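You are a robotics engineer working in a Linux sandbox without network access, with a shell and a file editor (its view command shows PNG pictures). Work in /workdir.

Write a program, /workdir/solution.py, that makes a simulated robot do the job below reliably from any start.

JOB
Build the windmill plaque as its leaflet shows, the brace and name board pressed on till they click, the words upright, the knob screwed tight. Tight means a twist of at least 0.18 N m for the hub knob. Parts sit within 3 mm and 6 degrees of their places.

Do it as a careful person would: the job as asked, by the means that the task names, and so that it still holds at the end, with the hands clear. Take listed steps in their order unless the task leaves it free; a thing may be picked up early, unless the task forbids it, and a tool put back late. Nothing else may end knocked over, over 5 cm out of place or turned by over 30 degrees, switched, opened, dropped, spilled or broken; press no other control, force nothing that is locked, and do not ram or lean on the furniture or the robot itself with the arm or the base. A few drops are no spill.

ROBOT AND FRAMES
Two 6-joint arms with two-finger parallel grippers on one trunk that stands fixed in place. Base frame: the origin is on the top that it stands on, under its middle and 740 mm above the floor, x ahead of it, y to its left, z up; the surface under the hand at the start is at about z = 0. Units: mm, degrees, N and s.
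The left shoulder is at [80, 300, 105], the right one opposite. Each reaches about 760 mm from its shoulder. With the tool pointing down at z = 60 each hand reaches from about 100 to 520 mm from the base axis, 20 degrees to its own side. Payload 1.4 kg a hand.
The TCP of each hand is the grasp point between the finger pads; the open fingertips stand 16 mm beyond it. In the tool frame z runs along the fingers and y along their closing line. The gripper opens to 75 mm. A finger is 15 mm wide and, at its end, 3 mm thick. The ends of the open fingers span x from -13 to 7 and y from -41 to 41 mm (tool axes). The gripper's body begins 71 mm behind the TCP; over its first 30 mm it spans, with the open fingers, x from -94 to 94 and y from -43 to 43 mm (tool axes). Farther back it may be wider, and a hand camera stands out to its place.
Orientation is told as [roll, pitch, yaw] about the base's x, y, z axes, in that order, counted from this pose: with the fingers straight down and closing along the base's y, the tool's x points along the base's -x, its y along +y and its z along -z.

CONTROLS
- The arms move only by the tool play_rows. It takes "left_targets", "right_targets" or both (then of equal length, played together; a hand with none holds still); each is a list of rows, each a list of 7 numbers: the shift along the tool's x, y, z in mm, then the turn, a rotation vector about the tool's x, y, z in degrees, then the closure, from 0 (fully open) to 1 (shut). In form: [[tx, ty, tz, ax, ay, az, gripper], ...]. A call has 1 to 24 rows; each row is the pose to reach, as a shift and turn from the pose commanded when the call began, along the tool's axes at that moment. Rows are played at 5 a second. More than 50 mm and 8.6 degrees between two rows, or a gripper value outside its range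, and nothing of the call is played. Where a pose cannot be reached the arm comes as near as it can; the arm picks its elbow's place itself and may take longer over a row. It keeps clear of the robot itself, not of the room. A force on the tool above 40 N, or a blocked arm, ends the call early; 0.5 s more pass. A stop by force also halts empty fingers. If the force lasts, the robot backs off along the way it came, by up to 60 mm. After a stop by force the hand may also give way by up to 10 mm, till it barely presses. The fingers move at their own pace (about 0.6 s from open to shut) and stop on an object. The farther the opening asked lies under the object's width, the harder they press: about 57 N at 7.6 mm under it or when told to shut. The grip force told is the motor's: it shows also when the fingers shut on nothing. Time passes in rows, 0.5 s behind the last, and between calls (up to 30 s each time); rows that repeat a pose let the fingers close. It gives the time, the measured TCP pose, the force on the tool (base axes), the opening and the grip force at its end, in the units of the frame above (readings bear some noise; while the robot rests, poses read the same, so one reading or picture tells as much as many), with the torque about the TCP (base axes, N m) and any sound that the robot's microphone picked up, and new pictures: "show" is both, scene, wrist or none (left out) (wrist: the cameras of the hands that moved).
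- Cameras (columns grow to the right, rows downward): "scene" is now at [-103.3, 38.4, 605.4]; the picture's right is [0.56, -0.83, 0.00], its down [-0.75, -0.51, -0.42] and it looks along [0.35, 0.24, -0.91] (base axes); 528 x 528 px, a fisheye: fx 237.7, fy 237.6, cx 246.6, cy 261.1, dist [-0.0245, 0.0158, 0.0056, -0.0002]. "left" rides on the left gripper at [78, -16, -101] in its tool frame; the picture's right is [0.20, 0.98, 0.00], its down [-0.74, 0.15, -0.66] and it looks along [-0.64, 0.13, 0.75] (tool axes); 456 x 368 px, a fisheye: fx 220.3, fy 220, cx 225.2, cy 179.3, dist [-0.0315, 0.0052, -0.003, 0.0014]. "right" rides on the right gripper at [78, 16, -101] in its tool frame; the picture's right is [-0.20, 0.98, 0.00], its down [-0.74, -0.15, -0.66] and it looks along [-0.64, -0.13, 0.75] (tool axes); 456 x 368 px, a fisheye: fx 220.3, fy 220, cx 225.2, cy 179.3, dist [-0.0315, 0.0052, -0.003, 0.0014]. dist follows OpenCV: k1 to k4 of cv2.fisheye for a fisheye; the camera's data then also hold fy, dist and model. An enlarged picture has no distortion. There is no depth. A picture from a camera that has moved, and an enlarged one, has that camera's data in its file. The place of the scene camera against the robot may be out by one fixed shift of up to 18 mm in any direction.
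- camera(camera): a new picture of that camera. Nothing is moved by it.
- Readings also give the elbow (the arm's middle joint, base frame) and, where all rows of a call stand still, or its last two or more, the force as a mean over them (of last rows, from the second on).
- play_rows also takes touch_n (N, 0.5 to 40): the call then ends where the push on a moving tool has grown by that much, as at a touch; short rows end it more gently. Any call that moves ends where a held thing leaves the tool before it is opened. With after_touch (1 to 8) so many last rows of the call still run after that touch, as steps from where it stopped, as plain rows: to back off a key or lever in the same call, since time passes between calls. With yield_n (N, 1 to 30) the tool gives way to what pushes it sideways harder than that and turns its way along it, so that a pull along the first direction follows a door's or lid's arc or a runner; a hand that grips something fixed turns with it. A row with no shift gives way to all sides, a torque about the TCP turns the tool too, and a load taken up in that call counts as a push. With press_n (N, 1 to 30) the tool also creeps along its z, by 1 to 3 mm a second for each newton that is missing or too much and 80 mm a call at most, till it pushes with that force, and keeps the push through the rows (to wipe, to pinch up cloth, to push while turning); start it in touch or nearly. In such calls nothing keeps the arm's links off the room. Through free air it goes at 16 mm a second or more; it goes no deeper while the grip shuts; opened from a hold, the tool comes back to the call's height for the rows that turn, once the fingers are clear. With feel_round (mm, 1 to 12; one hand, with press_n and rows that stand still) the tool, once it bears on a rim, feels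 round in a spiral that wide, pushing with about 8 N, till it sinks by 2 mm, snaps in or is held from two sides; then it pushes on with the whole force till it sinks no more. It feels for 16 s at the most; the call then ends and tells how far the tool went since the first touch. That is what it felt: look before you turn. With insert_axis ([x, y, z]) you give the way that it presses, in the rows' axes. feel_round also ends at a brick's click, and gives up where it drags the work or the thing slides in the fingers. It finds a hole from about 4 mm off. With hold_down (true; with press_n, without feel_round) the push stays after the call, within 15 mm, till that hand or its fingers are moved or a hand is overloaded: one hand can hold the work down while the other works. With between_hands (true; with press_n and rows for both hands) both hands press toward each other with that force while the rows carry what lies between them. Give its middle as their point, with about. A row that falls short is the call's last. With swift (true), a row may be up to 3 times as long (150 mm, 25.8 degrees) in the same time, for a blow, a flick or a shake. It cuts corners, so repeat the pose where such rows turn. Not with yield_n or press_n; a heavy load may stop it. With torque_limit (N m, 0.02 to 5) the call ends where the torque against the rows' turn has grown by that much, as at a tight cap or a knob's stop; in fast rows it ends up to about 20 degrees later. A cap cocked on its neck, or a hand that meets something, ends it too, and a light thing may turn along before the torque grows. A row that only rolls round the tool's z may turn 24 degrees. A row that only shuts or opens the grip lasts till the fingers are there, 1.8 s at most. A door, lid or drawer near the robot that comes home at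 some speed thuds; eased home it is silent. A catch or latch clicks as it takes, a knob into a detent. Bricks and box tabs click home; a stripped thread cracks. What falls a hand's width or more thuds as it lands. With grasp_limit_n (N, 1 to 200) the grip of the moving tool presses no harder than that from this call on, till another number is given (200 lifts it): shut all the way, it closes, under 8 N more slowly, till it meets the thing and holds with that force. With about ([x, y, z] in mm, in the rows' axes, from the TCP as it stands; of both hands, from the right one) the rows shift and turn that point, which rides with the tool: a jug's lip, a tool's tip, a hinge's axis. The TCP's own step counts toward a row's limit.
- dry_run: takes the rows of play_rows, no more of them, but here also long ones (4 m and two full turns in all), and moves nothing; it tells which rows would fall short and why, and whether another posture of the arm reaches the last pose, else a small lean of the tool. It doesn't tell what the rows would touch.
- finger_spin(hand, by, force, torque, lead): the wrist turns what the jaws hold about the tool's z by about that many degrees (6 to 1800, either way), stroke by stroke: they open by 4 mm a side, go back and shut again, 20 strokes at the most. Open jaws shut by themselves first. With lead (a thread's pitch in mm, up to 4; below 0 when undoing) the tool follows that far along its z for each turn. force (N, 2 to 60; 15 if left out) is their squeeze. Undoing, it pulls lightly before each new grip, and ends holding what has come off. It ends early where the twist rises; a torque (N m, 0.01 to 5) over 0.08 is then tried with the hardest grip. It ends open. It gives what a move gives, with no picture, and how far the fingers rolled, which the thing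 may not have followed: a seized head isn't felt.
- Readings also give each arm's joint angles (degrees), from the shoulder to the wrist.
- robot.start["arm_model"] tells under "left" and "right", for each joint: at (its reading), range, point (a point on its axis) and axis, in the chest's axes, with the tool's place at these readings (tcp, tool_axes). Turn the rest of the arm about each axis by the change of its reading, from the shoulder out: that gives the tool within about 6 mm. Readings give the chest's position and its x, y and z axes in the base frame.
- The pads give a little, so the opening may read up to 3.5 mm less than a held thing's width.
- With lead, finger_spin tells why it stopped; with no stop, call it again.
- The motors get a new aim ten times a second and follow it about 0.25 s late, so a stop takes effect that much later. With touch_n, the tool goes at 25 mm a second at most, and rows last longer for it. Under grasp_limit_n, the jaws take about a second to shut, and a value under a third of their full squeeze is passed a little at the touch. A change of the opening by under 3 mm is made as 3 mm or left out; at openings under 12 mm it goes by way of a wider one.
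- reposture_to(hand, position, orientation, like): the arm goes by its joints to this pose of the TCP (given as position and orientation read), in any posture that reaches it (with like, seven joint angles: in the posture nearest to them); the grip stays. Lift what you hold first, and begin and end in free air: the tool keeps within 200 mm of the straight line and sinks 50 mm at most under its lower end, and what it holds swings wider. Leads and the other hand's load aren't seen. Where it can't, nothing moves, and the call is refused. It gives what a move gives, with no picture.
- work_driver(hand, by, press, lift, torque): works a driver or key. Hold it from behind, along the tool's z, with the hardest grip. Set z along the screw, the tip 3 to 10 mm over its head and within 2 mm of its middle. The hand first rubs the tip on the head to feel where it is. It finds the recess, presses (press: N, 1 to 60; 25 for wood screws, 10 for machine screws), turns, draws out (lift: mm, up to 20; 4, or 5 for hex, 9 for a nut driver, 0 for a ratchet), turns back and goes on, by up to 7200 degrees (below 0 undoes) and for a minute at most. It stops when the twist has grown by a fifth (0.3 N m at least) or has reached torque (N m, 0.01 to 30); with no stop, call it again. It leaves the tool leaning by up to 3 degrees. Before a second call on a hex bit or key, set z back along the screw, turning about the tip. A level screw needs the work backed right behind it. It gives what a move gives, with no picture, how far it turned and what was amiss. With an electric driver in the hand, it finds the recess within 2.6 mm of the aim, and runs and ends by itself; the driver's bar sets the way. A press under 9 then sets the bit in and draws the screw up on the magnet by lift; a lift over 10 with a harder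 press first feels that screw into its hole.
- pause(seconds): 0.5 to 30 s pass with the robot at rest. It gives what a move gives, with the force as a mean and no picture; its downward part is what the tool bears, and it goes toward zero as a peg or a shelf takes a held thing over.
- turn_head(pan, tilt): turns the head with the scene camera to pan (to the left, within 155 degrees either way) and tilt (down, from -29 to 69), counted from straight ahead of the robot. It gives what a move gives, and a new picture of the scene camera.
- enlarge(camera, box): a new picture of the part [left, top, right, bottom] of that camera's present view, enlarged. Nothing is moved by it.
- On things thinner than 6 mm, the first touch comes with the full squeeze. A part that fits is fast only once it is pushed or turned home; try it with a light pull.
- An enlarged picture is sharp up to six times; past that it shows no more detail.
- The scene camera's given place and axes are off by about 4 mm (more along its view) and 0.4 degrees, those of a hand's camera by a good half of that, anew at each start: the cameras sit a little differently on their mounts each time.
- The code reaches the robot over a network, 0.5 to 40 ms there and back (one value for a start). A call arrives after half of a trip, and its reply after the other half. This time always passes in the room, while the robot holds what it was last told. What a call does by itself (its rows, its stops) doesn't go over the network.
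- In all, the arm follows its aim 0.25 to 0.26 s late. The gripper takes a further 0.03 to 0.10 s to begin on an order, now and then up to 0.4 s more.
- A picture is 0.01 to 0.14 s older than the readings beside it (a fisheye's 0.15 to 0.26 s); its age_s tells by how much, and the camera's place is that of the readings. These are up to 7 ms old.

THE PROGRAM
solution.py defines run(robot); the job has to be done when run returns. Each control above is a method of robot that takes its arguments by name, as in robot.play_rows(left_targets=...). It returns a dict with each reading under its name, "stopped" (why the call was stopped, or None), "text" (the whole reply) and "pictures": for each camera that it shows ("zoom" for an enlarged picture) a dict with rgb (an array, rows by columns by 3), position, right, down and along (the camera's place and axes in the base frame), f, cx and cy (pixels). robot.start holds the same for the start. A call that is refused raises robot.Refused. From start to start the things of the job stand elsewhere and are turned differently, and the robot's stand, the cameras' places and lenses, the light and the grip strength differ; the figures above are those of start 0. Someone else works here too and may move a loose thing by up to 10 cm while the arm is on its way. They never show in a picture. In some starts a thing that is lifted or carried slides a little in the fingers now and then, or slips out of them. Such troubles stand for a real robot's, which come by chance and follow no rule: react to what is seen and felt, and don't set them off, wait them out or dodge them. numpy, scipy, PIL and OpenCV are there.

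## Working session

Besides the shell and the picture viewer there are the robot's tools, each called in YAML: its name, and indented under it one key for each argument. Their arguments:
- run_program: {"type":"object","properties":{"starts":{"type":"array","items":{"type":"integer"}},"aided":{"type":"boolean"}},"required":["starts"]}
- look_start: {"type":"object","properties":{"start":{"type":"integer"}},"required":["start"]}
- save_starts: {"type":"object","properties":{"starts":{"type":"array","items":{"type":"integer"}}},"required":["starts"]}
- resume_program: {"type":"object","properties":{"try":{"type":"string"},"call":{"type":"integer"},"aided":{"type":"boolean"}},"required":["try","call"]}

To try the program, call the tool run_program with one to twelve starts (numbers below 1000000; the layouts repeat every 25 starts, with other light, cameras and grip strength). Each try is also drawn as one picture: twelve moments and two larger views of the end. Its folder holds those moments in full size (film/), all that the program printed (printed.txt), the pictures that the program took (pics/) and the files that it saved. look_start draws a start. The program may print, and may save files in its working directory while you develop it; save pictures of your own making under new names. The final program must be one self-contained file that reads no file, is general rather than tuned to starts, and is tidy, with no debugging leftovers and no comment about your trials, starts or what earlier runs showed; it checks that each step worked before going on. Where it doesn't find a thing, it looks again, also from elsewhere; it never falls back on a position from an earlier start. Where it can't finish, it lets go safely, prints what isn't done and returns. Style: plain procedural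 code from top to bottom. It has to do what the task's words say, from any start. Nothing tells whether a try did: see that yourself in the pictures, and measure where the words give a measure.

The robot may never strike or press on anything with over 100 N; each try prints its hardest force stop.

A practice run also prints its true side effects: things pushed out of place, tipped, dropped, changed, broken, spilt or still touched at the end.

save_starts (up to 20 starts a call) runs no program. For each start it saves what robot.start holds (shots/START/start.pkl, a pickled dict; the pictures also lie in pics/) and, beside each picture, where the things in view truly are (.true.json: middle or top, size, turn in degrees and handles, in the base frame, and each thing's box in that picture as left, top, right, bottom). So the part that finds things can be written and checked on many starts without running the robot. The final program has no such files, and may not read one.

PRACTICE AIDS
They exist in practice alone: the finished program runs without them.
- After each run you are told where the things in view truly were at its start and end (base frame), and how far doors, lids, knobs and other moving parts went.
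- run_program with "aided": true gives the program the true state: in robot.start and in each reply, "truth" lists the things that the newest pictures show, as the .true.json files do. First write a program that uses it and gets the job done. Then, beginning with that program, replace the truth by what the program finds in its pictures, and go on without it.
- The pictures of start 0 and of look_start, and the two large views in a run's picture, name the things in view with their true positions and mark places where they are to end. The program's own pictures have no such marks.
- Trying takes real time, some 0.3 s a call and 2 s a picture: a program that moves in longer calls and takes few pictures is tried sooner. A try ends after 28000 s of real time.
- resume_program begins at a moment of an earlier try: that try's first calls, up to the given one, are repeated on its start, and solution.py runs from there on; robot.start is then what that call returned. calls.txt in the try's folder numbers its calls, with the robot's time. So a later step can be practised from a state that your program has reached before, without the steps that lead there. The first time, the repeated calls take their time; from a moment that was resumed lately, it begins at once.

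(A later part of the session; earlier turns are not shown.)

```bash
cd /workdir; cat dev/src/80_task.py; cat dev/src/00_head.py dev/src/99_dbg.py
```

```text
# ---------------------------------------------------------------- building

# How far above its seat each kind first meets what it goes on.
LEAD = {"leg": PEG_TOP, "brace": PEG_TOP - BAR_HEIGHT, "name board": PEG_TOP - BAR_HEIGHT,
        "wheel": SCREW_TOP - HUB_TOP, "red sail": 10.0, "silver sail": 10.0, "cover": 23.0, "knob": 12.5}
POST_HEIGHT = 16.0
# The knob's thread: its length and its pitch, the turn that starts it, and the twist (N m) that it is tightened with.
THREAD, PITCH, FIRST_STROKE, TWIST = 6.5, 1.0, -80.0, 0.35
MOVES_PER_PART = 26


def leg_seat(side):
    way = UPPER_PEG - LOWER_PEG
    yaw = side * math.degrees(math.atan2(way[1], way[0]))
    return shift(LOWER_PEG[0], side * LOWER_PEG[1]) @ turn(z=yaw) @ shift(-LEG_HOLES[0])


def sail_seat(angle):
    return shift(HUB_X, 0, HUB_TOP + WHEEL_DISC) @ turn(z=angle) @ shift(SAIL_RADIUS)


# The leaflet's steps: the kind, and for each part of it the seats that it may take, in the plaque's axes.
STEPS = [("leg", [[leg_seat(1)], [leg_seat(-1)]]),
         ("brace", [[shift(UPPER_PEG[0], 0, BAR_HEIGHT) @ turn(z=yaw) for yaw in (90, -90)]]),
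         ("name board", [[shift(LOWER_PEG[0], 0, BAR_HEIGHT) @ turn(z=-90)]]),
         ("wheel", [[shift(HUB_X, 0, HUB_TOP) @ turn(z=yaw) for yaw in range(0, 360, 90)]]),
         ("red sail", [[sail_seat(angle)] for angle in range(0, 360, 90)]),
         ("silver sail", [[sail_seat(angle)] for angle in range(45, 360, 90)]),
         ("cover", [[shift(HUB_X, 0, 47.0) @ turn(z=yaw) for yaw in range(0, 360, 60)]]),
         ("knob", [[shift(HUB_X, 0, 57.5) @ turn(z=yaw) for yaw in range(0, 360, 60)]])]
FOCUS = {"leg": [[-75, 0, 0], [0, 0, 0]], "brace": [[-45, 0, 0], [45, 0, 0]], "name board": [[-65, 0, 0], [65, 0, 0]],
         "wheel": [[-30, -30, 0], [30, 30, 0], [30, -30, 0], [-30, 30, 0]],
         "red sail": [[-80, 0, 0], [45, 0, 0]], "silver sail": [[-80, 0, 0], [45, 0, 0]],
         "cover": [[-30, -30, 0], [30, 30, 0], [30, -30, 0], [-30, 30, 0]], "knob": [[0, 0, -20], [0, 0, 30]]}


def seat_pose(cell, kind, seat):
    """Where a seat is; those of the sails go with the wheel, which has some play on its post."""
    pose = cell["plaque"]["pose"]
    if "sail" in kind:
        wheel = mounted(cell, "wheel")
        pose = wheel["pose"] @ inv(wheel["seat"])
    return pose @ seat


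def refit_mounted(cell, shot, part, doubt, least=0.55):
    """Fits a mounted part anew; gives how far it is off its seat."""
    trial, others = {**part, "spread": doubt}, [other for other in cell["mounted"] if other is not part]
    fit({**shot, "spread": FIXED}, [trial], [cell["plaque"], *others], [trial])
    if sure(trial, least):
        part.update(pose=trial["pose"], sits=inv(cell["plaque"]["pose"]) @ trial["pose"])
    part.update(seen=trial["seen"], match=trial["match"])
    return gap(seat_pose(cell, part["kind"], part["seat"]), part["pose"])


def sight(cell, hand, seat):
    """Looks at the load and its seat; gives the tool's pose at which the load is home."""
    arm, kind = cell["arms"][hand], cell["arms"][hand]["load"]
    check_held(cell, hand)
    poses = tool_now(cell, hand) @ arm["grip"], seat_pose(cell, kind, seat)
    shot = look(cell, hand, np.vstack([carry(pose, FOCUS[kind]) for pose in poses]))
    see_load(cell, hand, shot)
    for wheel in cell["mounted"] if "sail" in kind else ():
        if wheel["kind"] == "wheel":
            wheel["pose"] = cell["plaque"]["pose"] @ wheel["seat"] @ turn(z=heading(inv(wheel["seat"]) @ wheel["sits"]))
            refit_mounted(cell, shot, wheel, spread(0.6, 0.6, 0.5, 0.1, 0.1, 0.8))
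            note("wheel", gap(seat_pose(cell, "wheel", wheel["seat"]), wheel["pose"]), wheel["seen"], wheel["match"])  # dbg
    note("off seat", gap(seat_pose(cell, kind, seat), shot["pose"] @ inv(arm["mount"]) @ arm["grip"]))  # dbg
    return seat_pose(cell, kind, seat) @ inv(arm["grip"])


def load_off(cell, hand, home):
    """How far the load is from where it is with the tool at home; of a sail, its hole counts."""
    arm = cell["arms"][hand]
    point = arm["grip"] @ shift(SAIL_HOLE * ("sail" in arm["load"]))
    return (tool_now(cell, hand) @ point - home @ point)[:3, 3]


def lower(cell, hand, home, start, end):
    """Lowers the load step by step between two heights over its seat, and stops where it bears on something."""
    for height in np.linspace(start, end, math.ceil((start - end) / 6) + 1)[1:]:
        reply = glide(cell, hand, shift(z=height) @ home, 3.0, 0.0)
        note("down", height, load_off(cell, hand, home), reply[hand + "_force"], cell["heard"])  # dbg
        if reply["stopped"] or load_off(cell, hand, home)[2] > height + 6:
            return


def stir_in(cell, hand, home, entry):
    """Sinks the load onto the tops of its pegs in spirals, so that it slides on; tells whether it has."""
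    arm = cell["arms"][hand]
    for top in (entry, entry - 2):
        poses = []
        for i, (x, y) in enumerate(np.resize(circle(1.0, sides=6), (20, 2))):
            radius = 3.0 - 0.12 * i
            poses.append(nudged(home, np.array([radius * x, radius * y, top - 0.1 * i, 0, 0, math.sin(0.9 * i)])))
        if play(cell, hand, [told_for(arm, pose) for pose in poses], 0.0)["stopped"]:
            return False
    glide(cell, hand, shift(z=entry - 5) @ home, 0.5, 0.0)
    note("stirred", load_off(cell, hand, home), cell["reading"][hand + "_force"])  # dbg
    return load_off(cell, hand, home)[2] < entry - 2.8


def feel_for_seat(cell, hand, seat, home, entry, depth=0.0):
    """Tries the likeliest places, one after the other, till the load sinks onto its seat.

    A picture tells least along the line of sight, so the tries spread that way first.
    """
    ray = unit(home[:3, 3] - (home @ cell["arms"][hand]["mount"])[:3, 3])[:2]
    places = np.mgrid[-6:6.1:0.5, -6:6.1:0.5].reshape(2, -1).T
    doubt = np.linalg.inv(0.7 * np.eye(2) + 3 * np.outer(ray, ray))
    chances = (1 + ((places @ doubt) * places).sum(axis=1) / 4) ** -3.0
    catches = expit((1.6 - cdist(places, places)) / 0.3)
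    allowed = 2.0 if "sail" in cell["arms"][hand]["load"] else 3.5
    for tries in range(12):
        glide(cell, hand, shift(z=entry + 5) @ home, 8.0)
        home = sight(cell, hand, seat)
        aimed = shift(*places[np.argmax(catches @ chances)]) @ home
        settle(cell, hand, shift(z=entry + 3) @ aimed, 0.9)
        place = load_off(cell, hand, home)[:2]
        note("try", (aimed - home)[:2, 3], place)  # dbg
        if stir_in(cell, hand, aimed, entry):
            lower(cell, hand, aimed, entry - 5, depth - 3)
            home = sight(cell, hand, seat)
            off = load_off(cell, hand, home)
            if off[2] < depth + min(allowed + 0.4 * tries, entry / 2) and math.hypot(*off[:2]) < 3 + 0.2 * tries:
                return home
        chances *= 1 - 0.8 * catches[np.argmin(np.linalg.norm(places - place, axis=1))]
        glide(cell, hand, shift(z=entry + 5 - load_off(cell, hand, home)[2]) @ tool_now(cell, hand), 5.0, 0.0)
    raise Trouble(f"the {cell['arms'][hand]['load']} does not go onto its seat")


def press_home(cell, hand):
    """Presses the load down, a little harder each time, till it has clicked."""
    tool = tool_now(cell, hand)
    for depth in range(6, 25, 3):
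        clicked = "snap" in cell["heard"]
        reply = glide(cell, hand, shift(z=-depth) @ tool, 3.0, 0.0)
        note("press", depth, load_off(cell, hand, tool), reply[hand + "_force"], cell["heard"])  # dbg
        if clicked or reply["stopped"]:
            break
    if "snap" not in cell["heard"]:
        raise Trouble(f"the {cell['arms'][hand]['load']} does not click")


def sits_right(cell, hand, part, depth):
    """Looks at a part that the hand has just left on its seat; raises Trouble if it is not there."""
    shot = look(cell, hand, corners_of(part))
    keep("verify", cell, shot, part)  # dbg
    for doubt, least in ((spread(1.5, 1.5, 1.0, 2, 2, 2), 0.55), (spread(4, 4, 3, 5, 5, 6), 0.65), (LYING, 0.4)):
        off = refit_mounted(cell, shot, part, doubt, least) - [0, 0, depth, 0, 0, 0]
        note("verify", part["kind"], part["seen"], part["match"], off)  # dbg
        if "snap" in cell["heard"]:
            return True
        if sure(part, least):
            straight = part["kind"] == "knob" or (math.hypot(*off[3:5]) < 2.5 and abs(off[5]) < 4.5)
            return straight and np.abs(off[:3]).max() < 2.7
    cell["mounted"].pop()
    suspect(cell, part["pose"][:3, 3], 150)
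    raise Trouble(f"the {part['kind']} has not stayed on its seat")


def insert(cell, hand, seat):
    """Puts the load on its seat and lets go. If it does not sit right then, the hand takes it again and tries anew."""
    arm, kind = cell["arms"][hand], cell["arms"][hand]["load"]
    entry, grip, depth = LEAD[kind], arm["grip"], THREAD * (kind == "knob")
    travel(cell, hand, leaning_out(arm, shift(z=entry + 22) @ seat_pose(cell, kind, seat) @ inv(grip)))
    watch_plaque(cell)
    home = sight(cell, hand, seat)
    keep("insert", cell, hand, seat)  # dbg
    if kind == "wheel":
        settle(cell, hand, shift(z=entry + 4) @ home, 1.5)
        home, entry = sight(cell, hand, seat), POST_HEIGHT
        settle(cell, hand, shift(z=LEAD[kind] + 2) @ home)
        lower(cell, hand, home, LEAD[kind] + 2, LEAD[kind] - 10)
    for _ in range(3):
        cell["heard"] = ""
        feel_for_seat(cell, hand, seat, home, entry, depth)
        if kind in ("brace", "name board"):
            press_home(cell, hand)
        part = {**thing(kind, shift(z=depth) @ seat_pose(cell, kind, seat), FIXED), "seat": seat}
        part["sits"] = inv(cell["plaque"]["pose"]) @ part["pose"]
        cell["mounted"].append(part)
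        arm["load"] = None
        if kind == "knob":
            swivel(cell, hand, shift(z=-2.5) @ part["pose"], arm["grip"], FIRST_STROKE)
        let_go(cell, hand, kind)
        if sits_right(cell, hand, part, depth):
            return
        note("AGAIN", kind)  # dbg
        reach_round(cell, hand, part, grip)
        cell["mounted"].pop()
        squeeze(cell, hand, kind, grip)
        home = seat_pose(cell, kind, seat) @ inv(grip)
    raise Trouble(f"the {kind} does not sit right")


def mounted(cell, kind):
    return next(part for part in cell["mounted"] if part["kind"] == kind)


def swivel(cell, hand, pose, grip, angle, **options):
    """Turns the hand about a pose's axis, from where it is to this angle."""
    arm = cell["arms"][hand]
    start = heading(inv(pose) @ tool_now(cell, hand) @ grip)
    angles = np.linspace(start, angle, math.ceil(abs(angle - start) / 6) + 2)[1:]
    poses = [told_for(arm, pose @ turn(z=each) @ inv(grip)) for each in angles]
    return play(cell, hand, line(arm["aim"], poses[0], 10.0) + poses[1:] + poses[-1:], 0.0, **options)


def reach_round(cell, hand, part, grip):
    """Brings the opened fingers down around a mounted part."""
    arm = cell["arms"][hand]
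    cell["failed"][hand].append(part["pose"] @ inv(grip))
    set_fingers(cell, hand, HOLDS[part["kind"]][0] + GAPE)
    travel(cell, hand, over(arm, part["pose"] @ inv(grip)))
    look(cell, hand)
    settle(cell, hand, over(arm, part["pose"] @ inv(grip), 25.0), 2.0)
    look(cell, hand)
    settle(cell, hand, part["pose"] @ inv(grip))


def tighten(cell):
    """Screws the knob down stroke by stroke, till it has twice stood the twist with its foot on the cover."""
    keep("tighten", cell)  # dbg
    knob = mounted(cell, "knob")
    hand, grip, stroke = turning_plan(cell, knob, range(-30, -151, -20))
    reach_round(cell, hand, knob, grip)
    stood = 0
    for _ in range(math.ceil(1.5 * THREAD / PITCH * 360 / -stroke)):
        shot = look(cell, hand, corners_of(knob))
        height = refit_mounted(cell, shot, knob, spread(0.3, 0.3, 1.0, 0.1, 0.1, 0.1))[2]
        knob["sits"] = shift(z=np.clip(height, 0.0, THREAD)) @ knob["seat"]
        set_plaque(cell, cell["plaque"]["pose"])
        settle(cell, hand, knob["pose"] @ inv(grip))
        set_fingers(cell, hand, 0.0)
        check_held(cell, hand, "knob")
        reply = swivel(cell, hand, shift(z=-1.5) @ knob["pose"], grip, stroke, torque_limit=TWIST)
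        firm = "torque" in (reply["stopped"] or "") or reply[hand + "_wrist_torque"][2] > TWIST - 0.05
        stood = stood + 1 if firm and height < 2.5 else 0
        note("stroke", height, knob["seen"], knob["match"], heading(inv(knob["pose"]) @ tool_now(cell, hand) @ grip), reply[hand + "_wrist_torque"], firm, cell["heard"])  # dbg
        if stood == 2:
            cell["tight"], cell["failed"] = True, {hand: [] for hand in HANDS}
            let_go(cell, hand, "knob")
            return
        set_fingers(cell, hand, HOLDS["knob"][0] + GAPE)
        swivel(cell, hand, knob["pose"], grip, 0.0)
    raise Trouble("the knob does not get tight")


def sails_turned(cell, hand):
    """How far the sails stand turned about the hub."""
    hub = cell["plaque"]["pose"] @ shift(HUB_X, 0, HUB_TOP + WHEEL_DISC)
    shot = look(cell, hand)
    keep("sails", cell, shot)  # dbg
    sails = thing("sails", hub, spread(0.4, 0.4, 0.3, 0.1, 0.1, 3.0), ALL_SAILS)
    fit({**shot, "spread": FIXED}, [sails], [mounted(cell, "cover"), mounted(cell, "knob")], [sails])
    note("sails", sails["seen"], sails["match"], gap(hub, sails["pose"]))  # dbg
    if not sure(sails, 0.4):
        raise Trouble("the sails are not to be seen")
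    return heading(inv(cell["plaque"]["pose"]) @ sails["pose"])


def straighten(cell):
    """Tightening drags the wheel round within its play on the post; turning the cover back takes it along."""
    keep("straighten", cell)  # dbg
    cover = mounted(cell, "cover")
    hand, grip, stroke = turning_plan(cell, cover, [20])
    reach_round(cell, hand, cover, grip)
    set_fingers(cell, hand, 0.0)
    check_held(cell, hand, "cover")
    angle = 0.0
    for _ in range(10):
        turned = sails_turned(cell, hand)
        if abs(turned) < 0.6 or abs(angle) >= stroke:
            break
        angle -= np.clip(turned, -3.0, 3.0)
        swivel(cell, hand, cover["pose"], grip, angle)
    cell["straight"] = True
    let_go(cell, hand, "cover")
    if abs(turned) > 2.5:
        print(f"The sails stand turned by {turned:.0f} degrees.")


def choose(cell, kind, seats):
    """The part to take next, the hand, the grip, and the seat or else the spot to take it to."""
    plans = []
    parts = [part for part in cell["loose"] if part["kind"] == kind]
    for part in parts:
        cost, hand, grip, seat = direct_plan(cell, part, seats)
        if kind == "knob" and on_a_step(cell, kind, part["pose"], 0.0):
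            cost, hand = math.inf, None
        plans.append((cost - 6 * ("examined" in part) - 8 * ("relayed" in part), part, hand, grip, seat, None))
    for part in parts:
        if min(plan[0] for plan in plans) > 15:
            cost, hand, grip, spot = relay_plan(cell, part, seats)
            cost += 12 - 6 * ("examined" in part) + 20 * ("relayed" in part)
            plans.append((cost, part, hand, grip, None, spot))
    plan = min(plans, key=lambda plan: plan[0])
    note("plan", kind, [round(p[0], 1) for p in plans], plan[1]["pose"][:3, 3], plan[2], "relay" if plan[4] is None else "direct")  # dbg
    return plan[1:]


def reconsider(cell, kind):
    """Where no hand seems to get at any part of a kind: looks at them closely, and then for others."""
    parts = [part for part in cell["loose"] if part["kind"] == kind]
    for part in parts:
        if "examined" not in part and (hand := go_and_see(cell, part["pose"][:3, 3])):
            examine(cell, hand, part)
            return
    strike(cell, *parts)
    raise Trouble(f"no hand gets at the {kind}")


def advance(cell, kind, seats):
    """Takes one step towards filling one of the seats with a part of this kind."""
    keep("advance", cell)  # dbg
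    for hand in HANDS:
        if abs(width_now(cell, hand) - HOLDS[kind][0] - GAPE) > 2:
            set_fingers(cell, hand, HOLDS[kind][0] + GAPE)
    hunt(cell, kind)
    part, hand, grip, seat, spot = choose(cell, kind, seats)
    if hand is None:
        reconsider(cell, kind)
        return
    tool = part["pose"] @ inv(grip)
    cell["failed"][hand].append(tool)
    travel(cell, hand, over(cell["arms"][hand], tool))
    if "examined" not in part:
        examine(cell, hand, part)
    else:
        pick(cell, hand, part, grip)
        if seat is None:
            put_down(cell, hand, spot)
        else:
            insert(cell, hand, seat)
            cell["failed"] = {hand: [] for hand in HANDS}
            return
    cell["failed"][hand].pop()


def open_places(cell):
    """The kind and the seats of each place that is still to be filled, in the leaflet's order."""
    taken = [part["seat"] for part in cell["mounted"]]
    return [(kind, seats) for kind, places in STEPS for seats in places
            if not any(np.array_equal(seat, other) for seat in seats for other in taken)]


def new_cell(robot):
    cell = {"robot": robot, "reading": robot.start, "gains": {name: np.ones(3) for name in (*HANDS, "scene")},
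            "mounted": [], "loose": [], "arms": {}, "unseen": {paint: 1.0 for paint in ("black", "red", "white")},
            "heard": "", "upset": False, "trouble": "no way was found", "permits": {},
            "lost": True, "false alarms": 0, "tight": False, "straight": False,
            "failed": {hand: [] for hand in HANDS}}
    for hand in HANDS:
        tool = told_tool(robot.start, hand)
        camera = picture(robot.start["pictures"][hand], cell["gains"][hand])["pose"]
        cell["arms"][hand] = {"hand": hand, "error": np.zeros(len(ERROR_SIZES)), "spread": np.diag(ERROR_SIZES ** 2),
                              "mount": inv(tool) @ camera, "mount spread": spread(2.5, 2.5, 2.5, 0.25, 0.25, 0.25),
                              "looked from": tool, "aim": tool, "closure": 0.0, "load": None, "resting": False,
                              "knows its way": False}
    return cell


def next_move(cell):
    """Does what comes next: clearing up after trouble, getting to know the table, or a step of the leaflet."""
    strangers = [hand for hand in HANDS if not cell["arms"][hand]["knows its way"]]
    laden = [hand for hand in HANDS if cell["arms"][hand]["load"]]
    if cell["upset"]:
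        for hand in HANDS:
            recover(cell, hand)
        cell["upset"] = False
    elif cell["lost"]:
        survey(cell)
    elif laden:
        put_down(cell, laden[0])
    elif strangers:
        get_bearings(cell, strangers[0])
    elif places := open_places(cell):
        advance(cell, places[0][0], [seat for kind, seats in places if kind == places[0][0] for seat in seats])
    elif not cell["tight"]:
        tighten(cell)
    else:
        straighten(cell)


def tried(cell, step, *arguments):
    """Whether a step went through; if not, the hands have to clear up next."""
    try:
        step(cell, *arguments)
    except (Trouble, cell["robot"].Refused, np.linalg.LinAlgError) as trouble:
        note("TROUBLE", trouble)  # dbg
        cell["upset"], cell["trouble"] = True, str(trouble)
        return False
    return True


def clear_hand(cell, hand):
    recover(cell, hand)
    if cell["arms"][hand]["load"]:
        put_down(cell, hand)
    rest(cell, hand)


def run(robot):
    cell = new_cell(robot)
    moves = []
    while not cell["straight"] and moves.count(len(cell["mounted"])) < MOVES_PER_PART:
        moves.append(len(cell["mounted"]))
        tried(cell, next_move)
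    if open_places(cell):
        print(f"Not mounted: {', '.join(kind for kind, _ in open_places(cell))} ({cell['trouble']}).")
    elif not cell["tight"]:
        print(f"The knob is not tight ({cell['trouble']}).")
    elif not cell["straight"]:
        print(f"The sails are not set straight ({cell['trouble']}).")
    for hand in HANDS:
        if not any(tried(cell, clear_hand, hand) for _ in range(3)):
            print(f"The {hand} hand is not drawn back ({cell['trouble']}).")
"""Builds the windmill plaque: legs, brace, name board, wheel, red sails, silver sails, cover, knob.

The arms' readings are off by centimetres, so the mat and the plaque serve as landmarks: in every picture the
outlines of solid models are fitted to the edges seen, which places the camera, the parts and what the hand holds.
Lengths are in mm and angles in degrees.
"""
import contextlib
import itertools
import math
import re

import cv2
import numpy as np
from scipy.linalg import block_diag
from scipy.ndimage import gaussian_filter1d, maximum_filter1d
from scipy.spatial.distance import cdist
from scipy.spatial.transform import Rotation
from scipy.special import expit


class Trouble(Exception):
    """A step that did not work and has to be tried anew."""




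plain_run = run


def run(robot):
    try:
        plain_run(robot)
    except Exception:
        import traceback
        note("CRASH", traceback.format_exc()[-900:].replace("\n", " | "))
        print("CRASH")
```

```bash
cd /workdir; cat dev/src/05_dbg.py; cat dev/lg; ls runs | tail -12; ./dev/lg 037_start19 520 640 | cut -c1-200 | head -150
```

```text
import pickle, copy, os, time, gzip, glob
DBG = {"n": 0, "calls": 0, "file": None, "on": os.path.basename(os.getcwd()) != "dev", "t": time.time(), "truth": {}, "last": (None, 2)}
np.set_printoptions(suppress=True, precision=2, linewidth=200)


def note(*a):
    text = " ".join("%.2f" % x if isinstance(x, float) else str(x) for x in a)
    if DBG["on"]:
        DBG["file"] = DBG["file"] or open("log.txt", "w")
        print("[%d]" % DBG["calls"], text, file=DBG["file"], flush=True)
    elif DBG.get("say"):
        print(text)


def packed(x):
    if isinstance(x, dict):
        if "paints" in x:
            return {k: v for k, v in x.items() if k not in ("paints", "rgb")}
        if "planes" in x:
            for k, v in BODY.items():
                if v is x: return "BODY:" + k
        return {k: packed(v) for k, v in x.items() if k not in ("robot", "pictures", "truth")}
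    return type(x)(packed(v) for v in x) if isinstance(x, (list, tuple)) else x


def unpacked(x, folder=None):
    if isinstance(x, str) and x.startswith("BODY:"): return BODY[x[5:]]
    if isinstance(x, dict):
        if "png" in x or "src" in x:
            q = {k: v for k, v in x.items() if k != "png"}
            if "src" in x: q["src"] = (x["src"][0] or folder, x["src"][1])
            q["rgb"] = (cv2.imdecode(x["png"], 1) if "png" in x else cv2.imread(sorted(glob.glob(q["src"][0] + "/pics/*.png"), key=lambda f: int(os.path.basename(f).split("_")[0]))[q["src"][1]])[..., ::-1]).astype(np.float32)
            q["paints"] = paints(q["rgb"], np.array(x.get("gains", np.ones(3))))
            return q
        return {k: unpacked(v, folder) for k, v in x.items()}
    return type(x)(unpacked(v, folder) for v in x) if isinstance(x, (list, tuple)) else x


def raw_kept(f):
    data = open(f, "rb").read()
    return pickle.loads(gzip.decompress(data) if data[:2] == b"\x1f\x8b" else data)


def kept(f):
    a, t = raw_kept(f)
    if isinstance(a[0], dict) and "arms" in a[0]: a[0].setdefault("false alarms", 0)
    return unpacked(a, os.path.dirname(os.path.dirname(f))), t


def keep(name, *args):
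    if DBG["on"]:
        os.makedirs("keep", exist_ok=True)
        DBG["n"] += 1
        open("keep/%04d_%04d_%s.pkl" % (DBG["calls"], DBG["n"], name), "wb").write(gzip.compress(pickle.dumps((packed(args), DBG["truth"])), 1))


def thaw(robot, run, call, name):
    a, _ = kept(sorted(glob.glob("/workdir/runs/%s/keep/%04d_*_%s.pkl" % (run, call, name)))[0])
    a[0]["robot"] = robot
    if "permits" not in a[0]: a[0].update(permits={}, failed={h: [] for h in HANDS})
    for k in ("tight", "straight", "lost", "false alarms"): a[0].setdefault(k, False)
    DBG["calls"], DBG["last"] = call, (None, len(robot.start.get("pictures") or ()) - 1)
    return a


def record(control, arguments, reply):
    DBG["calls"] += 1
    if time.time() - DBG["t"] > 5400: raise RuntimeError("wall clock")
    DBG["last"] = (None, DBG["last"][1] + len(reply.get("pictures") or ()))
    if "truth" in reply and reply.get("pictures"): DBG["truth"] = reply["truth"]
    if DBG["on"]:
        with open("replies.pkl", "ab") as f:
            pickle.dump((DBG["calls"], control, arguments, {k: v for k, v in reply.items() if k != "pictures"}), f)


#!/bin/bash
# lg RUN FROM TO [pattern]
python3 - "$@" <<'P'
import sys,re
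r,a,b=sys.argv[1],int(sys.argv[2]),int(sys.argv[3]);pat=sys.argv[4] if len(sys.argv)>4 else None
for l in open(f'/workdir/runs/{r}/log.txt'):
    m=re.match(r'\[(\d+)\] (.*)',l)
    if not m or not a<=int(m[1])<=b: continue
    if (re.search(pat,m[2]) if pat else not re.match('guess|fitted|lag |register|route|camera',m[2])):
        print(re.sub(r'np\.\w+\(([^)]*)\)',r'\1',re.sub(r' +',' ',l.rstrip())).replace('[ ','[')[:210])
P
034_start13
034_start15
034_start8
035_start10
035_start11
035_start13
035_start15
036_start15
037_start16
037_start17
037_start18
037_start19
[525] verify red sail 159 0.89 [-0.04 -1.57 -0.16 -0.29 -0.36 -1.64]
[526] dry right [212.92 -375.49 28.35] every row is in reach
[527] dry right [211.67 -372.36 26.98] every row is in reach
[528] dry right [210.46 -369.31 27.57] every row is in reach
[529] dry right [209.33 -366.46 27.43] every row is in reach
[530] dry right [214.42 -379.27 28.35] right hand would fall short: row 5, 6 (row 5: the arm would meet the robot's body; short by 24.0 mm and 0.0 degrees; no clear posture reaches the last
[531] dry right [213.2 -376.2 28.97] right hand would fall short: row 5, 6 (row 5: the arm would meet the robot's body; short by 50.0 mm and 0.0 degrees; another posture of the arm reache
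[532] dry right [208.65 -364.75 26.94] every row is in reach
[533] dry right [209.87 -373.08 28.45] every row is in reach
[534] dry right [223.74 112.96 27.59] every row is in reach
[535] dry left [220.79 112.17 27.45] every row is in reach
[536] dry right [153.09 -6.19 18. ] every row is in reach
[537] dry right [139.48 -2.54 18.59] every row is in reach
[537] plan red sail [27.4, 26.3] [220.43 -394.58 8.96] right relay
[540] examined red sail [220.46 -395.13 8.96] -68.51 0.01 174 0.86 [0.13 0.08 0.24 -0.01 0.05 -0.01]
[540] ends red sail 0.98
[541] dry right [209.38 -366.99 27.42] every row is in reach
[542] dry right [153.09 23.81 18. ] right hand would fall short: row 4, 5, 6 (row 4: joint 6 at its end (1 is at the shoulder); short by 67.0 mm and 127.0 degrees; another posture of the
[543] dry right [153.09 -66.19 18. ] right hand would fall short: row 4, 5, 6 (row 4: joint 6 at its end (1 is at the shoulder); short by 47.0 mm and 119.0 degrees; another posture of the
[544] dry right [106.1 60. 18. ] every row is in reach
[545] dry right [120.19 60. 18.59] right hand would fall short: row 3, 4, 5, 6 (row 3: joint 6 at its end (1 is at the shoulder); short by 68.0 mm and 151.0 degrees; another posture of
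[546] dry right [150.7 48.05 18. ] right hand would fall short: row 4, 5, 6 (row 4: joint 6 at its end (1 is at the shoulder); short by 76.0 mm and 144.0 degrees; another posture of the
[547] dry right [153.9 60. 18. ] right hand would fall short: row 3, 4, 5, 6 (row 3: joint 6 at its end (1 is at the shoulder); short by 68.0 mm and 146.0 degrees; another posture of
[548] dry right [146.9 -106.9 18. ] right hand would fall short: row 4, 5, 6 (row 4: joint 6 at its end (1 is at the shoulder); short by 42.0 mm and 142.0 degrees; another posture of the
[549] dry right [153.09 -96.19 18. ] right hand would fall short: row 4, 5, 6 (row 4: joint 6 at its end (1 is at the shoulder); short by 40.0 mm and 115.0 degrees; another posture of the
[550] dry right [113.1 -73.1 18. ] every row is in reach
[551] dry right [123.06 -83.06 18.59] right hand would fall short: row 4, 5, 6 (row 4: joint 6 at its end (1 is at the shoulder); short by 46.0 mm and 149.0 degrees; another posture of the
[552] dry right [243.81 -186.91 27. ] every row is in reach
[553] dry right [247.46 -200.52 27.59] every row is in reach
[553] plan red sail [20.8, 21.1] [220.46 -395.13 8.96] right direct
[557] examined red sail [220.5 -395.21 8.97] -68.41 0.01 185 0.86 [0.06 0.07 0.13 -0.02 0.03 -0. ]
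[557] ends red sail 0.97
[561] examined red sail [220.69 -395.19 8.98] -68.32 0.03 164 0.69 [-0.02 -0.12 0.15 0.06 -0. -0. ]
[561] ends red sail 0.97
[562] picked red sail [-0.52 -0.18 -0.06 0.07 -0.12 0.2 ] 9.20 0.00 0.00
[563] TROUBLE the right arm does not reach
[565] dry right [165.44 -50.29 19.47] every row is in reach
[565] put down red sail [160. -30. 0.] 105.00 False
[568] load red sail [(21, 0.95)] [-0.5 -0.01 -0.08 0.03 0.06 -0.06]
[575] dry right [163.44 -50.36 20.84] every row is in reach
[576] dry left [163.39 -42.65 18. ] every row is in reach
[577] dry left [164.26 -45.91 19.38] every row is in reach
[578] dry left [161.75 -36.53 18.45] every row is in reach
[579] dry left [161.27 -34.74 17.95] every row is in reach
[580] dry left [161.51 -43.16 19.47] every row is in reach
[581] dry right [167.04 -56.26 18.59] every row is in reach
[582] dry right [165.31 -49.83 19.38] every row is in reach
[583] dry right [168.31 -61. 17.95] every row is in reach
[584] dry right [164.3 -53.59 19.47] every row is in reach
[584] plan red sail [31.7, 48.4] [160. -30. 0.] right direct
[587] examined red sail [159.37 -29.19 0.01] 104.69 0.01 191 0.90 [-0.06 -0.02 -0.23 0.01 -0.04 0. ]
[587] ends red sail 0.96
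[588] dry right [162.7 -49.57 20.86] every row is in reach
[589] dry left [163.55 -45.12 19.39] every row is in reach
[590] dry left [160.62 -33.94 17.97] every row is in reach
[591] dry left [160.81 -42.36 19.48] every row is in reach
[592] dry right [165.43 -52.31 18.01] every row is in reach
[593] dry right [166.27 -55.49 18.6 ] every row is in reach
[594] dry right [164.58 -49.05 19.39] every row is in reach
[595] dry right [167.04 -58.45 18.46] every row is in reach
[596] dry right [167.51 -60.23 17.97] every row is in reach
[596] plan red sail [25.5, 42.4] [159.37 -29.19 0.01] right direct
[600] examined red sail [159.8 -29.18 0. ] 104.60 0.01 181 0.89 [-0.04 0. -0.06 -0. -0.02 0. ]
[600] ends red sail 0.95
[604] examined red sail [159.61 -28.91 -0.01] 104.50 0.01 167 0.87 [-0.11 0.06 0.18 -0.06 -0.03 -0.01]
[604] ends red sail 0.96
[605] picked red sail [-0.1 -0.17 -0.44 -0.02 -0.02 0.17] 9.40 -0.12 -0.03
[611] load red sail [(49, 0.78), (50, 0.92)] [-1.72 -0.07 0.46 2.42 -0.12 -0.16]
[611] wheel [-0.11 -0.04 0.91 0.01 0.05 -1.71] 843 0.80
[611] off seat [-0. -1.3 33.88 -0.32 2.67 1.06]
[614] load red sail [(49, 0.91)] [0.03 0.02 0.15 0.24 0.27 -0.15]
[614] wheel [-0.22 -0.03 0.83 -0.02 -0.01 -1.7 ] 852 0.81
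[614] off seat [1.11 -0.31 14.95 0.55 0.5 0.35]
[615] try [0. 0.] [-0.29 -0.22]
[618] stirred [0.35 1.1 6.98] [0.6, -0.2, 3.8]
[619] down 1.00 [-0.01 1.03 6.24] [1.6, -2.3, 7.0]
[620] down -3.00 [-0.17 1.03 3.73] [2.2, -2.5, 10.1]
[622] load red sail [(24, 0.88)] [-0.5 -0.01 0.08 0.05 0.62 -0.42]
[622] wheel [-0.13 0.17 0.56 -0.01 0.01 -1.33] 883 0.79
[622] off seat [-0.34 -0.08 4.55 0.81 -0.77 -0.64]
[626] load red sail [(48, 0.86)] [-0.15 0.02 0.04 -0.1 0.38 -0.37]
[626] wheel [-0.11 0.1 0.94 -0.01 -0. -1.12] 874 0.81
[626] off seat [-0.11 1.44 15.68 -0.24 -0.62 -0.37]
[627] try [0.5 0. ] [0.86 0.39]
[630] stirred [-0.27 0.03 5.2 ] [-2.2, -1.1, 0.4]
[631] down 1.00 [-1.05 0.62 4.54] [3.0, -1.3, 7.9]
[632] down -3.00 [-0.94 0.95 2.73] [2.2, -2.8, 8.9]
[634] load red sail [(20, 0.87)] [-0.24 -0.14 0.01 0.04 0.28 -0.44]
[634] wheel [0.06 0.26 0.5 -0.02 0.03 -0.82] 896 0.80
[634] off seat [-0.68 0.1 3.28 0.6 0.33 -0.32]
[638] load red sail [(48, 0.82)] [-0.22 -0.01 0.01 -0.19 0.31 -0.44]
[638] wheel [-0. 0.16 0.92 -0.02 0.01 -0.62] 888 0.80
[638] off seat [-0.49 0.8 12.92 -0.08 -0.19 -0.18]
[639] try [0. -1.] [0.08 -1.26]
```

```bash
cd /workdir; ./dev/lg 037_start19 640 720 . | cut -c1-200 | grep -v -E "guess|fitted|register|camera" | head -130; ls runs/037_start19/keep | tail -20; cat dev/audit.py
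```

```text
[640] lag right [-1.11 -0.35 -0.57 -0.04 0.42 0.01] 0
[641] lag right [-0.3 0.13 -0.27 -0.13 0.03 0.04] 0
[642] lag right [0.19 0.62 0.58 -0.12 -0.13 -0.25] 0
[642] stirred [0.27 0.64 5.62] [-1.8, -1.1, -0.6]
[643] lag right [-0.9 0.47 2.48 0.37 0.08 -0.12] 0
[643] down 1.00 [-0.95 0.61 3.64] [3.0, 0.0, 3.4]
[644] lag right [-0.9 0.73 4.88 0.77 0.29 -0.19] 0
[644] down -3.00 [-1.03 0.96 2.15] [3.5, -1.5, 9.2]
[646] load red sail [(34, 0.74), (30, 0.89)] [-0.16 0.57 2.97 -1.53 6.98 -1.1 ]
[646] wheel [0.06 0.2 0.62 -0. 0.04 -0.44] 891 0.79
[646] off seat [-0.37 0.82 -0.29 7.48 -1.21 0.12]
[647] lag right [0.17 -0.2 -0.77 -0.2 -0.01 0.1 ] 0
[648] lag right [-0.21 -0.02 0.84 0.26 -0.26 0.7 ] 0
[650] load red sail [(51, 0.88)] [0.14 -0.03 0.02 0.08 0.1 0.06]
[650] wheel [-0. 0.38 0.87 -0.06 0.02 -0.35] 890 0.81
[650] off seat [-0.52 0.31 14.74 0.45 -0.1 0.52]
[651] lag right [-0.7 -0.47 0.15 0.31 0.05 0.59] 0
[652] lag right [-0.7 -0.47 0.15 0.31 0.05 0.59] 0
[653] lag right [-0.8 0.53 -0.45 0.11 -0.06 0.78] 0
[654] lag right [-0. 0.93 0.15 0.12 -0.16 0.78] 0
[654] try [0. 1.5] [-0.13 2.5 ]
[655] short right [14] 20 w 14 (row 14: joint 6 at its end (1 is at the shoulder); short by 3.0 mm and 1.0 degrees)
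[656] short right [6] 6 w 6 (row 6: joint 6 at its end (1 is at the shoulder); short by 3.0 mm and 1.0 degrees)
[656] lag right [0. 0. 0. 0. 0. 0.] 0
[657] short right [7] 20 w 7 (row 7: joint 6 at its end (1 is at the shoulder); short by 3.0 mm and 1.0 degrees)
[658] short right [6] 13 w 6 (row 6: joint 6 at its end (1 is at the shoulder); short by 3.0 mm and 1.0 degrees)
[659] short right [1] 7 w 1 (row 1: joint 6 at its end (1 is at the shoulder); short by 4.0 mm and 1.0 degrees)
[660] short right [6] 6 w 6 (row 6: joint 6 at its end (1 is at the shoulder); short by 3.0 mm and 1.0 degrees)
[660] lag right [0. 0. 0. 0. 0. 0.] 0
[661] lag right [0.72 -0.85 0.75 0.42 -0.25 0.38] 0
[661] stirred [0.77 -0.82 5.97] [-4.4, -3.7, 1.0]
[662] lag right [0.23 -0.19 3.65 0.91 0.07 0.19] 0
[662] down 1.00 [0.18 -0.02 5. ] [2.2, -1.4, 8.7]
[663] lag right [-0.06 -0.33 5.55 1.01 0.17 0.19] 0
[663] down -3.00 [-0.15 -0.12 2.9 ] [1.9, -2.1, 10.7]
[665] load red sail [(19, 0.76), (18, 0.88)] [0.46 -0.12 1.46 -0.06 4.69 0.1 ]
[665] wheel [-0.01 0.41 0.66 0. 0.07 0.19] 923 0.80
[665] off seat [-0.24 1.45 1.92 5.44 -0.16 -0.35]
[666] lag right [0.36 -0.21 -2.2 -0.01 0.4 -0.18] 0
[667] short right [2] 3 w 2 (row 2: joint 6 at its end (1 is at the shoulder); short by 2.0 mm and 3.0 degrees)
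[668] lag right [1.48 -1.47 -0.84 2.02 0.37 0.37] 0
[670] load red sail [(48, 0.88)] [0.09 0.02 0.01 -0.1 0.12 0.06]
[670] wheel [-0.19 0.42 0.99 -0.03 0.02 0.23] 894 0.81
[670] off seat [1.27 -0.93 12.45 2.08 0.26 0.42]
[671] lag right [1.33 -1.91 -1.18 1.28 0.32 0.53] 0
[672] lag right [1.23 -2.21 -1.08 1.28 0.42 0.42] 0
[673] short right [1] 2 w 1 (row 1: joint 6 at its end (1 is at the shoulder); short by 3.0 mm and 1.0 degrees)
[674] lag right [1.03 -3.01 -0.48 0.68 0.39 0.72] 0
[675] lag right [1.73 -2.51 0.02 0.68 0.39 0.62] 0
[675] try [-1. -0.5] [0.61 -3.1 ]
[676] short right [7] 20 w 7 (row 7: joint 6 at its end (1 is at the shoulder); short by 3.0 mm and 1.0 degrees)
[677] short right [1] 13 w 1 (row 1: joint 6 at its end (1 is at the shoulder); short by 6.0 mm and 1.0 degrees)
[678] short right [5] 12 w 5 (row 5: joint 6 at its end (1 is at the shoulder); short by 4.0 mm and 2.0 degrees)
[679] short right [1] 7 w 1 (row 1: joint 6 at its end (1 is at the shoulder); short by 4.0 mm and 2.0 degrees)
[680] short right [1] 6 w 1 (row 1: joint 6 at its end (1 is at the shoulder); short by 4.0 mm and 1.0 degrees)
[681] short right [5] 5 w 5 (row 5: joint 6 at its end (1 is at the shoulder); short by 4.0 mm and 2.0 degrees)
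[681] lag right [0. 0. 0. 0. 0. 0.] 0
[682] short right [7] 20 w 7 (row 7: joint 6 at its end (1 is at the shoulder); short by 3.0 mm and 2.0 degrees)
[683] short right [1] 13 w 1 (row 1: joint 6 at its end (1 is at the shoulder); short by 4.0 mm and 1.0 degrees)
[684] short right [5] 12 w 5 (row 5: joint 6 at its end (1 is at the shoulder); short by 4.0 mm and 2.0 degrees)
[685] short right [1] 7 w 1 (row 1: joint 6 at its end (1 is at the shoulder); short by 5.0 mm and 2.0 degrees)
[686] short right [1] 6 w 1 (row 1: joint 6 at its end (1 is at the shoulder); short by 4.0 mm and 1.0 degrees)
[687] short right [5] 5 w 5 (row 5: joint 6 at its end (1 is at the shoulder); short by 4.0 mm and 2.0 degrees)
[687] lag right [0. 0. 0. 0. 0. 0.] 0
[688] short right [7] 8 w 7 (row 7: joint 6 at its end (1 is at the shoulder); short by 3.0 mm and 1.0 degrees)
[689] short right [1] 1 w 1 (row 1: joint 6 at its end (1 is at the shoulder); short by 4.0 mm and 1.0 degrees)
[689] lag right [0. 0. 0. 0. 0. 0.] 0
[689] stirred [1.03 -3.24 4.62] [1.2, -0.1, 0.0]
[690] short right [2] 3 w 2 (row 2: joint 6 at its end (1 is at the shoulder); short by 4.0 mm and 1.0 degrees)
[691] short right [1] 1 w 1 (row 1: joint 6 at its end (1 is at the shoulder); short by 4.0 mm and 1.0 degrees)
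[691] lag right [0. 0. 0. 0. 0. 0.] 0
[691] down 1.00 [1.02 -2.64 2.52] [0.2, 0.2, 0.2]
[692] short right [3] 4 w 3 (row 3: joint 6 at its end (1 is at the shoulder); short by 4.0 mm and 1.0 degrees)
[693] short right [1] 1 w 1 (row 1: joint 6 at its end (1 is at the shoulder); short by 4.0 mm and 1.0 degrees)
[693] lag right [0. 0. 0. 0. 0. 0.] 0
[693] down -3.00 [1.79 -3.44 -1.88] [1.2, 0.6, 0.8]
[695] load red sail [(11, 0.93)] [-0.04 -0.05 -0.1 -0.01 -0.12 0.03]
[695] wheel [0.14 0.17 0.89 -0.01 0.03 0.82] 927 0.81
[695] off seat [-0.4 -2.63 -2. -0.1 0.34 0.54]
[696] lag right [-0. -0. 0. -0. 0. 0.] 0
[697] lag right [0.7 0.5 0.1 -0. 0. 0. ] 0
[697] TROUBLE the right arm does not reach
[698] lag right [0.6 -0.1 -1. -0. 0. -0.1] 0
[698] TROUBLE the right arm does not reach
[699] lag right [0.4 0.3 -1. -0. 0. 0. ] 0
[699] TROUBLE the right arm does not reach
[700] lag right [-0.1 0.3 -1.1 0.11 -0.19 0.11] 0
[700] TROUBLE the right arm does not reach
[701] lag right [-0.1 0.8 -0.6 -0.1 -0.01 0.1 ] 0
[701] TROUBLE the right arm does not reach
[702] lag right [0.4 0.3 -0.7 -0.11 0.09 -0. ] 0
[702] TROUBLE the right arm does not reach
[703] lag right [-0.1 0.8 -1.2 0.01 -0.2 0.21] 0
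[703] TROUBLE the right arm does not reach
[704] lag right [-0.1 0.7 -1.2 0.01 -0.2 0.21] 0
[704] TROUBLE the right arm does not reach
[705] lag right [-0.2 0.7 -1.2 0.01 -0.2 0.21] 0
[705] TROUBLE the right arm does not reach
[706] lag right [-0.2 0.7 -1.2 0.01 -0.2 0.21] 0
[706] TROUBLE the right arm does not reach
[707] lag right [-0.2 0.7 -1.2 0.01 -0.2 0.21] 0
[707] TROUBLE the right arm does not reach
[708] lag right [-0.2 0.7 -1.1 0.01 -0.2 0.21] 0
[708] TROUBLE the right arm does not reach
[709] lag right [-0.2 0.7 -1.1 0.01 -0.2 0.21] 0
[709] TROUBLE the right arm does not reach
[710] lag right [-0.2 0.7 -1.1 0.01 -0.2 0.21] 0
[710] TROUBLE the right arm does not reach
[711] lag right [-0.2 0.7 -1.1 0.01 -0.2 0.21] 0
[711] TROUBLE the right arm does not reach
[712] lag right [-0.2 0.7 -1.1 0.01 -0.2 0.21] 0
[712] TROUBLE the right arm does not reach
[713] lag right [-0.2 0.7 -1.1 0.01 -0.2 0.21] 0
[713] TROUBLE the right arm does not reach
[714] lag right [-0.2 0.7 -1.1 0.01 -0.2 0.21] 0
[714] TROUBLE the right arm does not reach
[715] lag right [-0.2 0.7 -1.1 0.01 -0.2 0.21] 0
[715] TROUBLE the right arm does not reach
[716] lag right [-0.2 0.7 -1. 0.01 -0.2 0.21] 0
[716] TROUBLE the right arm does not reach
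[717] lag right [-0.2 0.7 -1. 0.01 -0.2 0.21] 0
[717] TROUBLE the right arm does not reach
[718] lag right [-0.2 0.7 -1. 0.01 -0.2 0.21] 0
[718] TROUBLE the right arm does not reach
[719] lag right [-0.2 0.7 -1. 0.01 -0.2 0.21] 0
[719] TROUBLE the right arm does not reach
[720] lag right [-0.2 0.7 -1. 0.01 -0.2 0.21] 0
[720] TROUBLE the right arm does not reach
0614_0204_place_camera.pkl
0614_0205_see_load.pkl
0622_0206_place_camera.pkl
0622_0207_see_load.pkl
0626_0208_place_camera.pkl
0626_0209_see_load.pkl
0634_0210_place_camera.pkl
0634_0211_see_load.pkl
0638_0212_place_camera.pkl
0638_0213_see_load.pkl
0646_0214_place_camera.pkl
0646_0215_see_load.pkl
0650_0216_place_camera.pkl
0650_0217_see_load.pkl
0665_0218_place_camera.pkl
0665_0219_see_load.pkl
0670_0220_place_camera.pkl
0670_0221_see_load.pkl
0695_0222_place_camera.pkl
0695_0223_see_load.pkl
from env import *
import env,json
NAMES={'tower leg':'leg','slotted wheel':'wheel','red windmill sail':'red sail','silver windmill sail':'silver sail','white hub cover':'cover','tower brace':'brace','red name board':'name board','hub knob':'knob'}
def perm(cell,hand,tool,*a):
    if tool[0,3]>270: return True
    pts=carry(tool,gripper_points(22));foot=base_error(cell['arms'][hand]['error'])[:2,3]+[60,300*SIDE[hand]]
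    low=pts[pts[:,2]<190]
    return np.linalg.norm(low[:,:2]-foot,axis=1).min()>25 and np.linalg.norm(pts[:,:2]-[8,0],axis=1).min()>50
env.permitted=perm
class R: pass
def make(s,rng=None):
    r=R();r.start=pickle.load(open(f'../shots/{s}/start.pkl','rb'))
    cell=new_cell(r)
    pic=picture(r.start['pictures']['scene'],cell['gains']['scene'])
    find_mat(cell,{"pics":[pic],"pose":pic["pose"],"blockers":robot_blockers(cell,HANDS),"spread":spread(10,10,10,.4,.4,.4)})
    T={}
    for f in glob.glob(f'../shots/{s}/pics/*.true.json'):
        for x in json.load(open(f))['things']: T[(x['name'],tuple(x['centre']))]=x
    for x in T.values():
        if x['name']=='pallet plaque': cell['plaque']=thing('plaque',shift(*x['centre'][:2],PLAQUE_TOP)@turn(z=x['yaw']+90),LYING)
    cell['leaflet']=thing('leaflet',cell['mat']['pose']@shift(MAT_HALF[0]+30,0,-MAT_TOP),FIXED)
    for x in T.values():
        if x['name'] in NAMES:
            k=NAMES[x['name']];pose=shift(*x['centre'][:2],x['foot_top_z'][0])@turn(z=x['yaw'])
            if x['tilt']>3:
                ways=[w['pose'] for w in ways_to_lie(cell,k,pose)]
                pose=min(ways,key=lambda p:abs(lean(p)-x['tilt']))
            cell['loose'].append({**thing(k,pose,LYING),'examined':True})
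    for p in cell['unseen']: cell['unseen'][p]=np.zeros((200,420),np.float32)
    for h in HANDS:
        cell['arms'][h]['resting']=True
        if rng: cell['arms'][h]['error'][:6]=rng.normal(0,2.0,6)
    return cell
def audit(s,seed):
    rng=np.random.default_rng(seed) if seed else None
    cell=make(s,rng);out=[]
    for _ in range(60):
        places=open_places(cell)
        if not places: break
        kind=places[0][0];seats=[x for k,ss in places if k==kind for x in ss]
        for h in HANDS: cell['reading'][h+'_width']=HOLDS[kind][0]+GAPE
        t=time.time();part,hand,grip,seat,spot=choose(cell,kind,seats)
        if hand is None:
            out.append(f"FAIL {kind} {[(p['pose'][:3,3].round(),round(heading(p['pose'])),round(lean(p['pose']))) for p in cell['loose'] if p['kind']==kind]}")
            seat=seats[0]
        if seat is None:
            out.append(f"relay {kind} {part['pose'][:2,3].round()}->{spot[:3,3].round()}"+(' ROLLED' if abs(grip[1,2])>.13 else ''))
            part.update(pose=spot,relayed=True)
        else:
            strike(cell,part);p={**thing(kind,cell['plaque']['pose']@seat,FIXED),'seat':seat,'sits':seat};cell['mounted'].append(p)
    for k,a in(('knob',range(-30,-151,-20)),('cover',[20])):
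        try: out.append('%s:%s'%(k,turning_plan(cell,mounted(cell,k),a)[::2]))
        except Exception as e: out.append('FAIL '+str(e))
    print(s,seed,' | '.join(out),flush=True)
if __name__=='__main__':
    for s in sys.argv[2:]: audit(int(s),int(sys.argv[1]))
```

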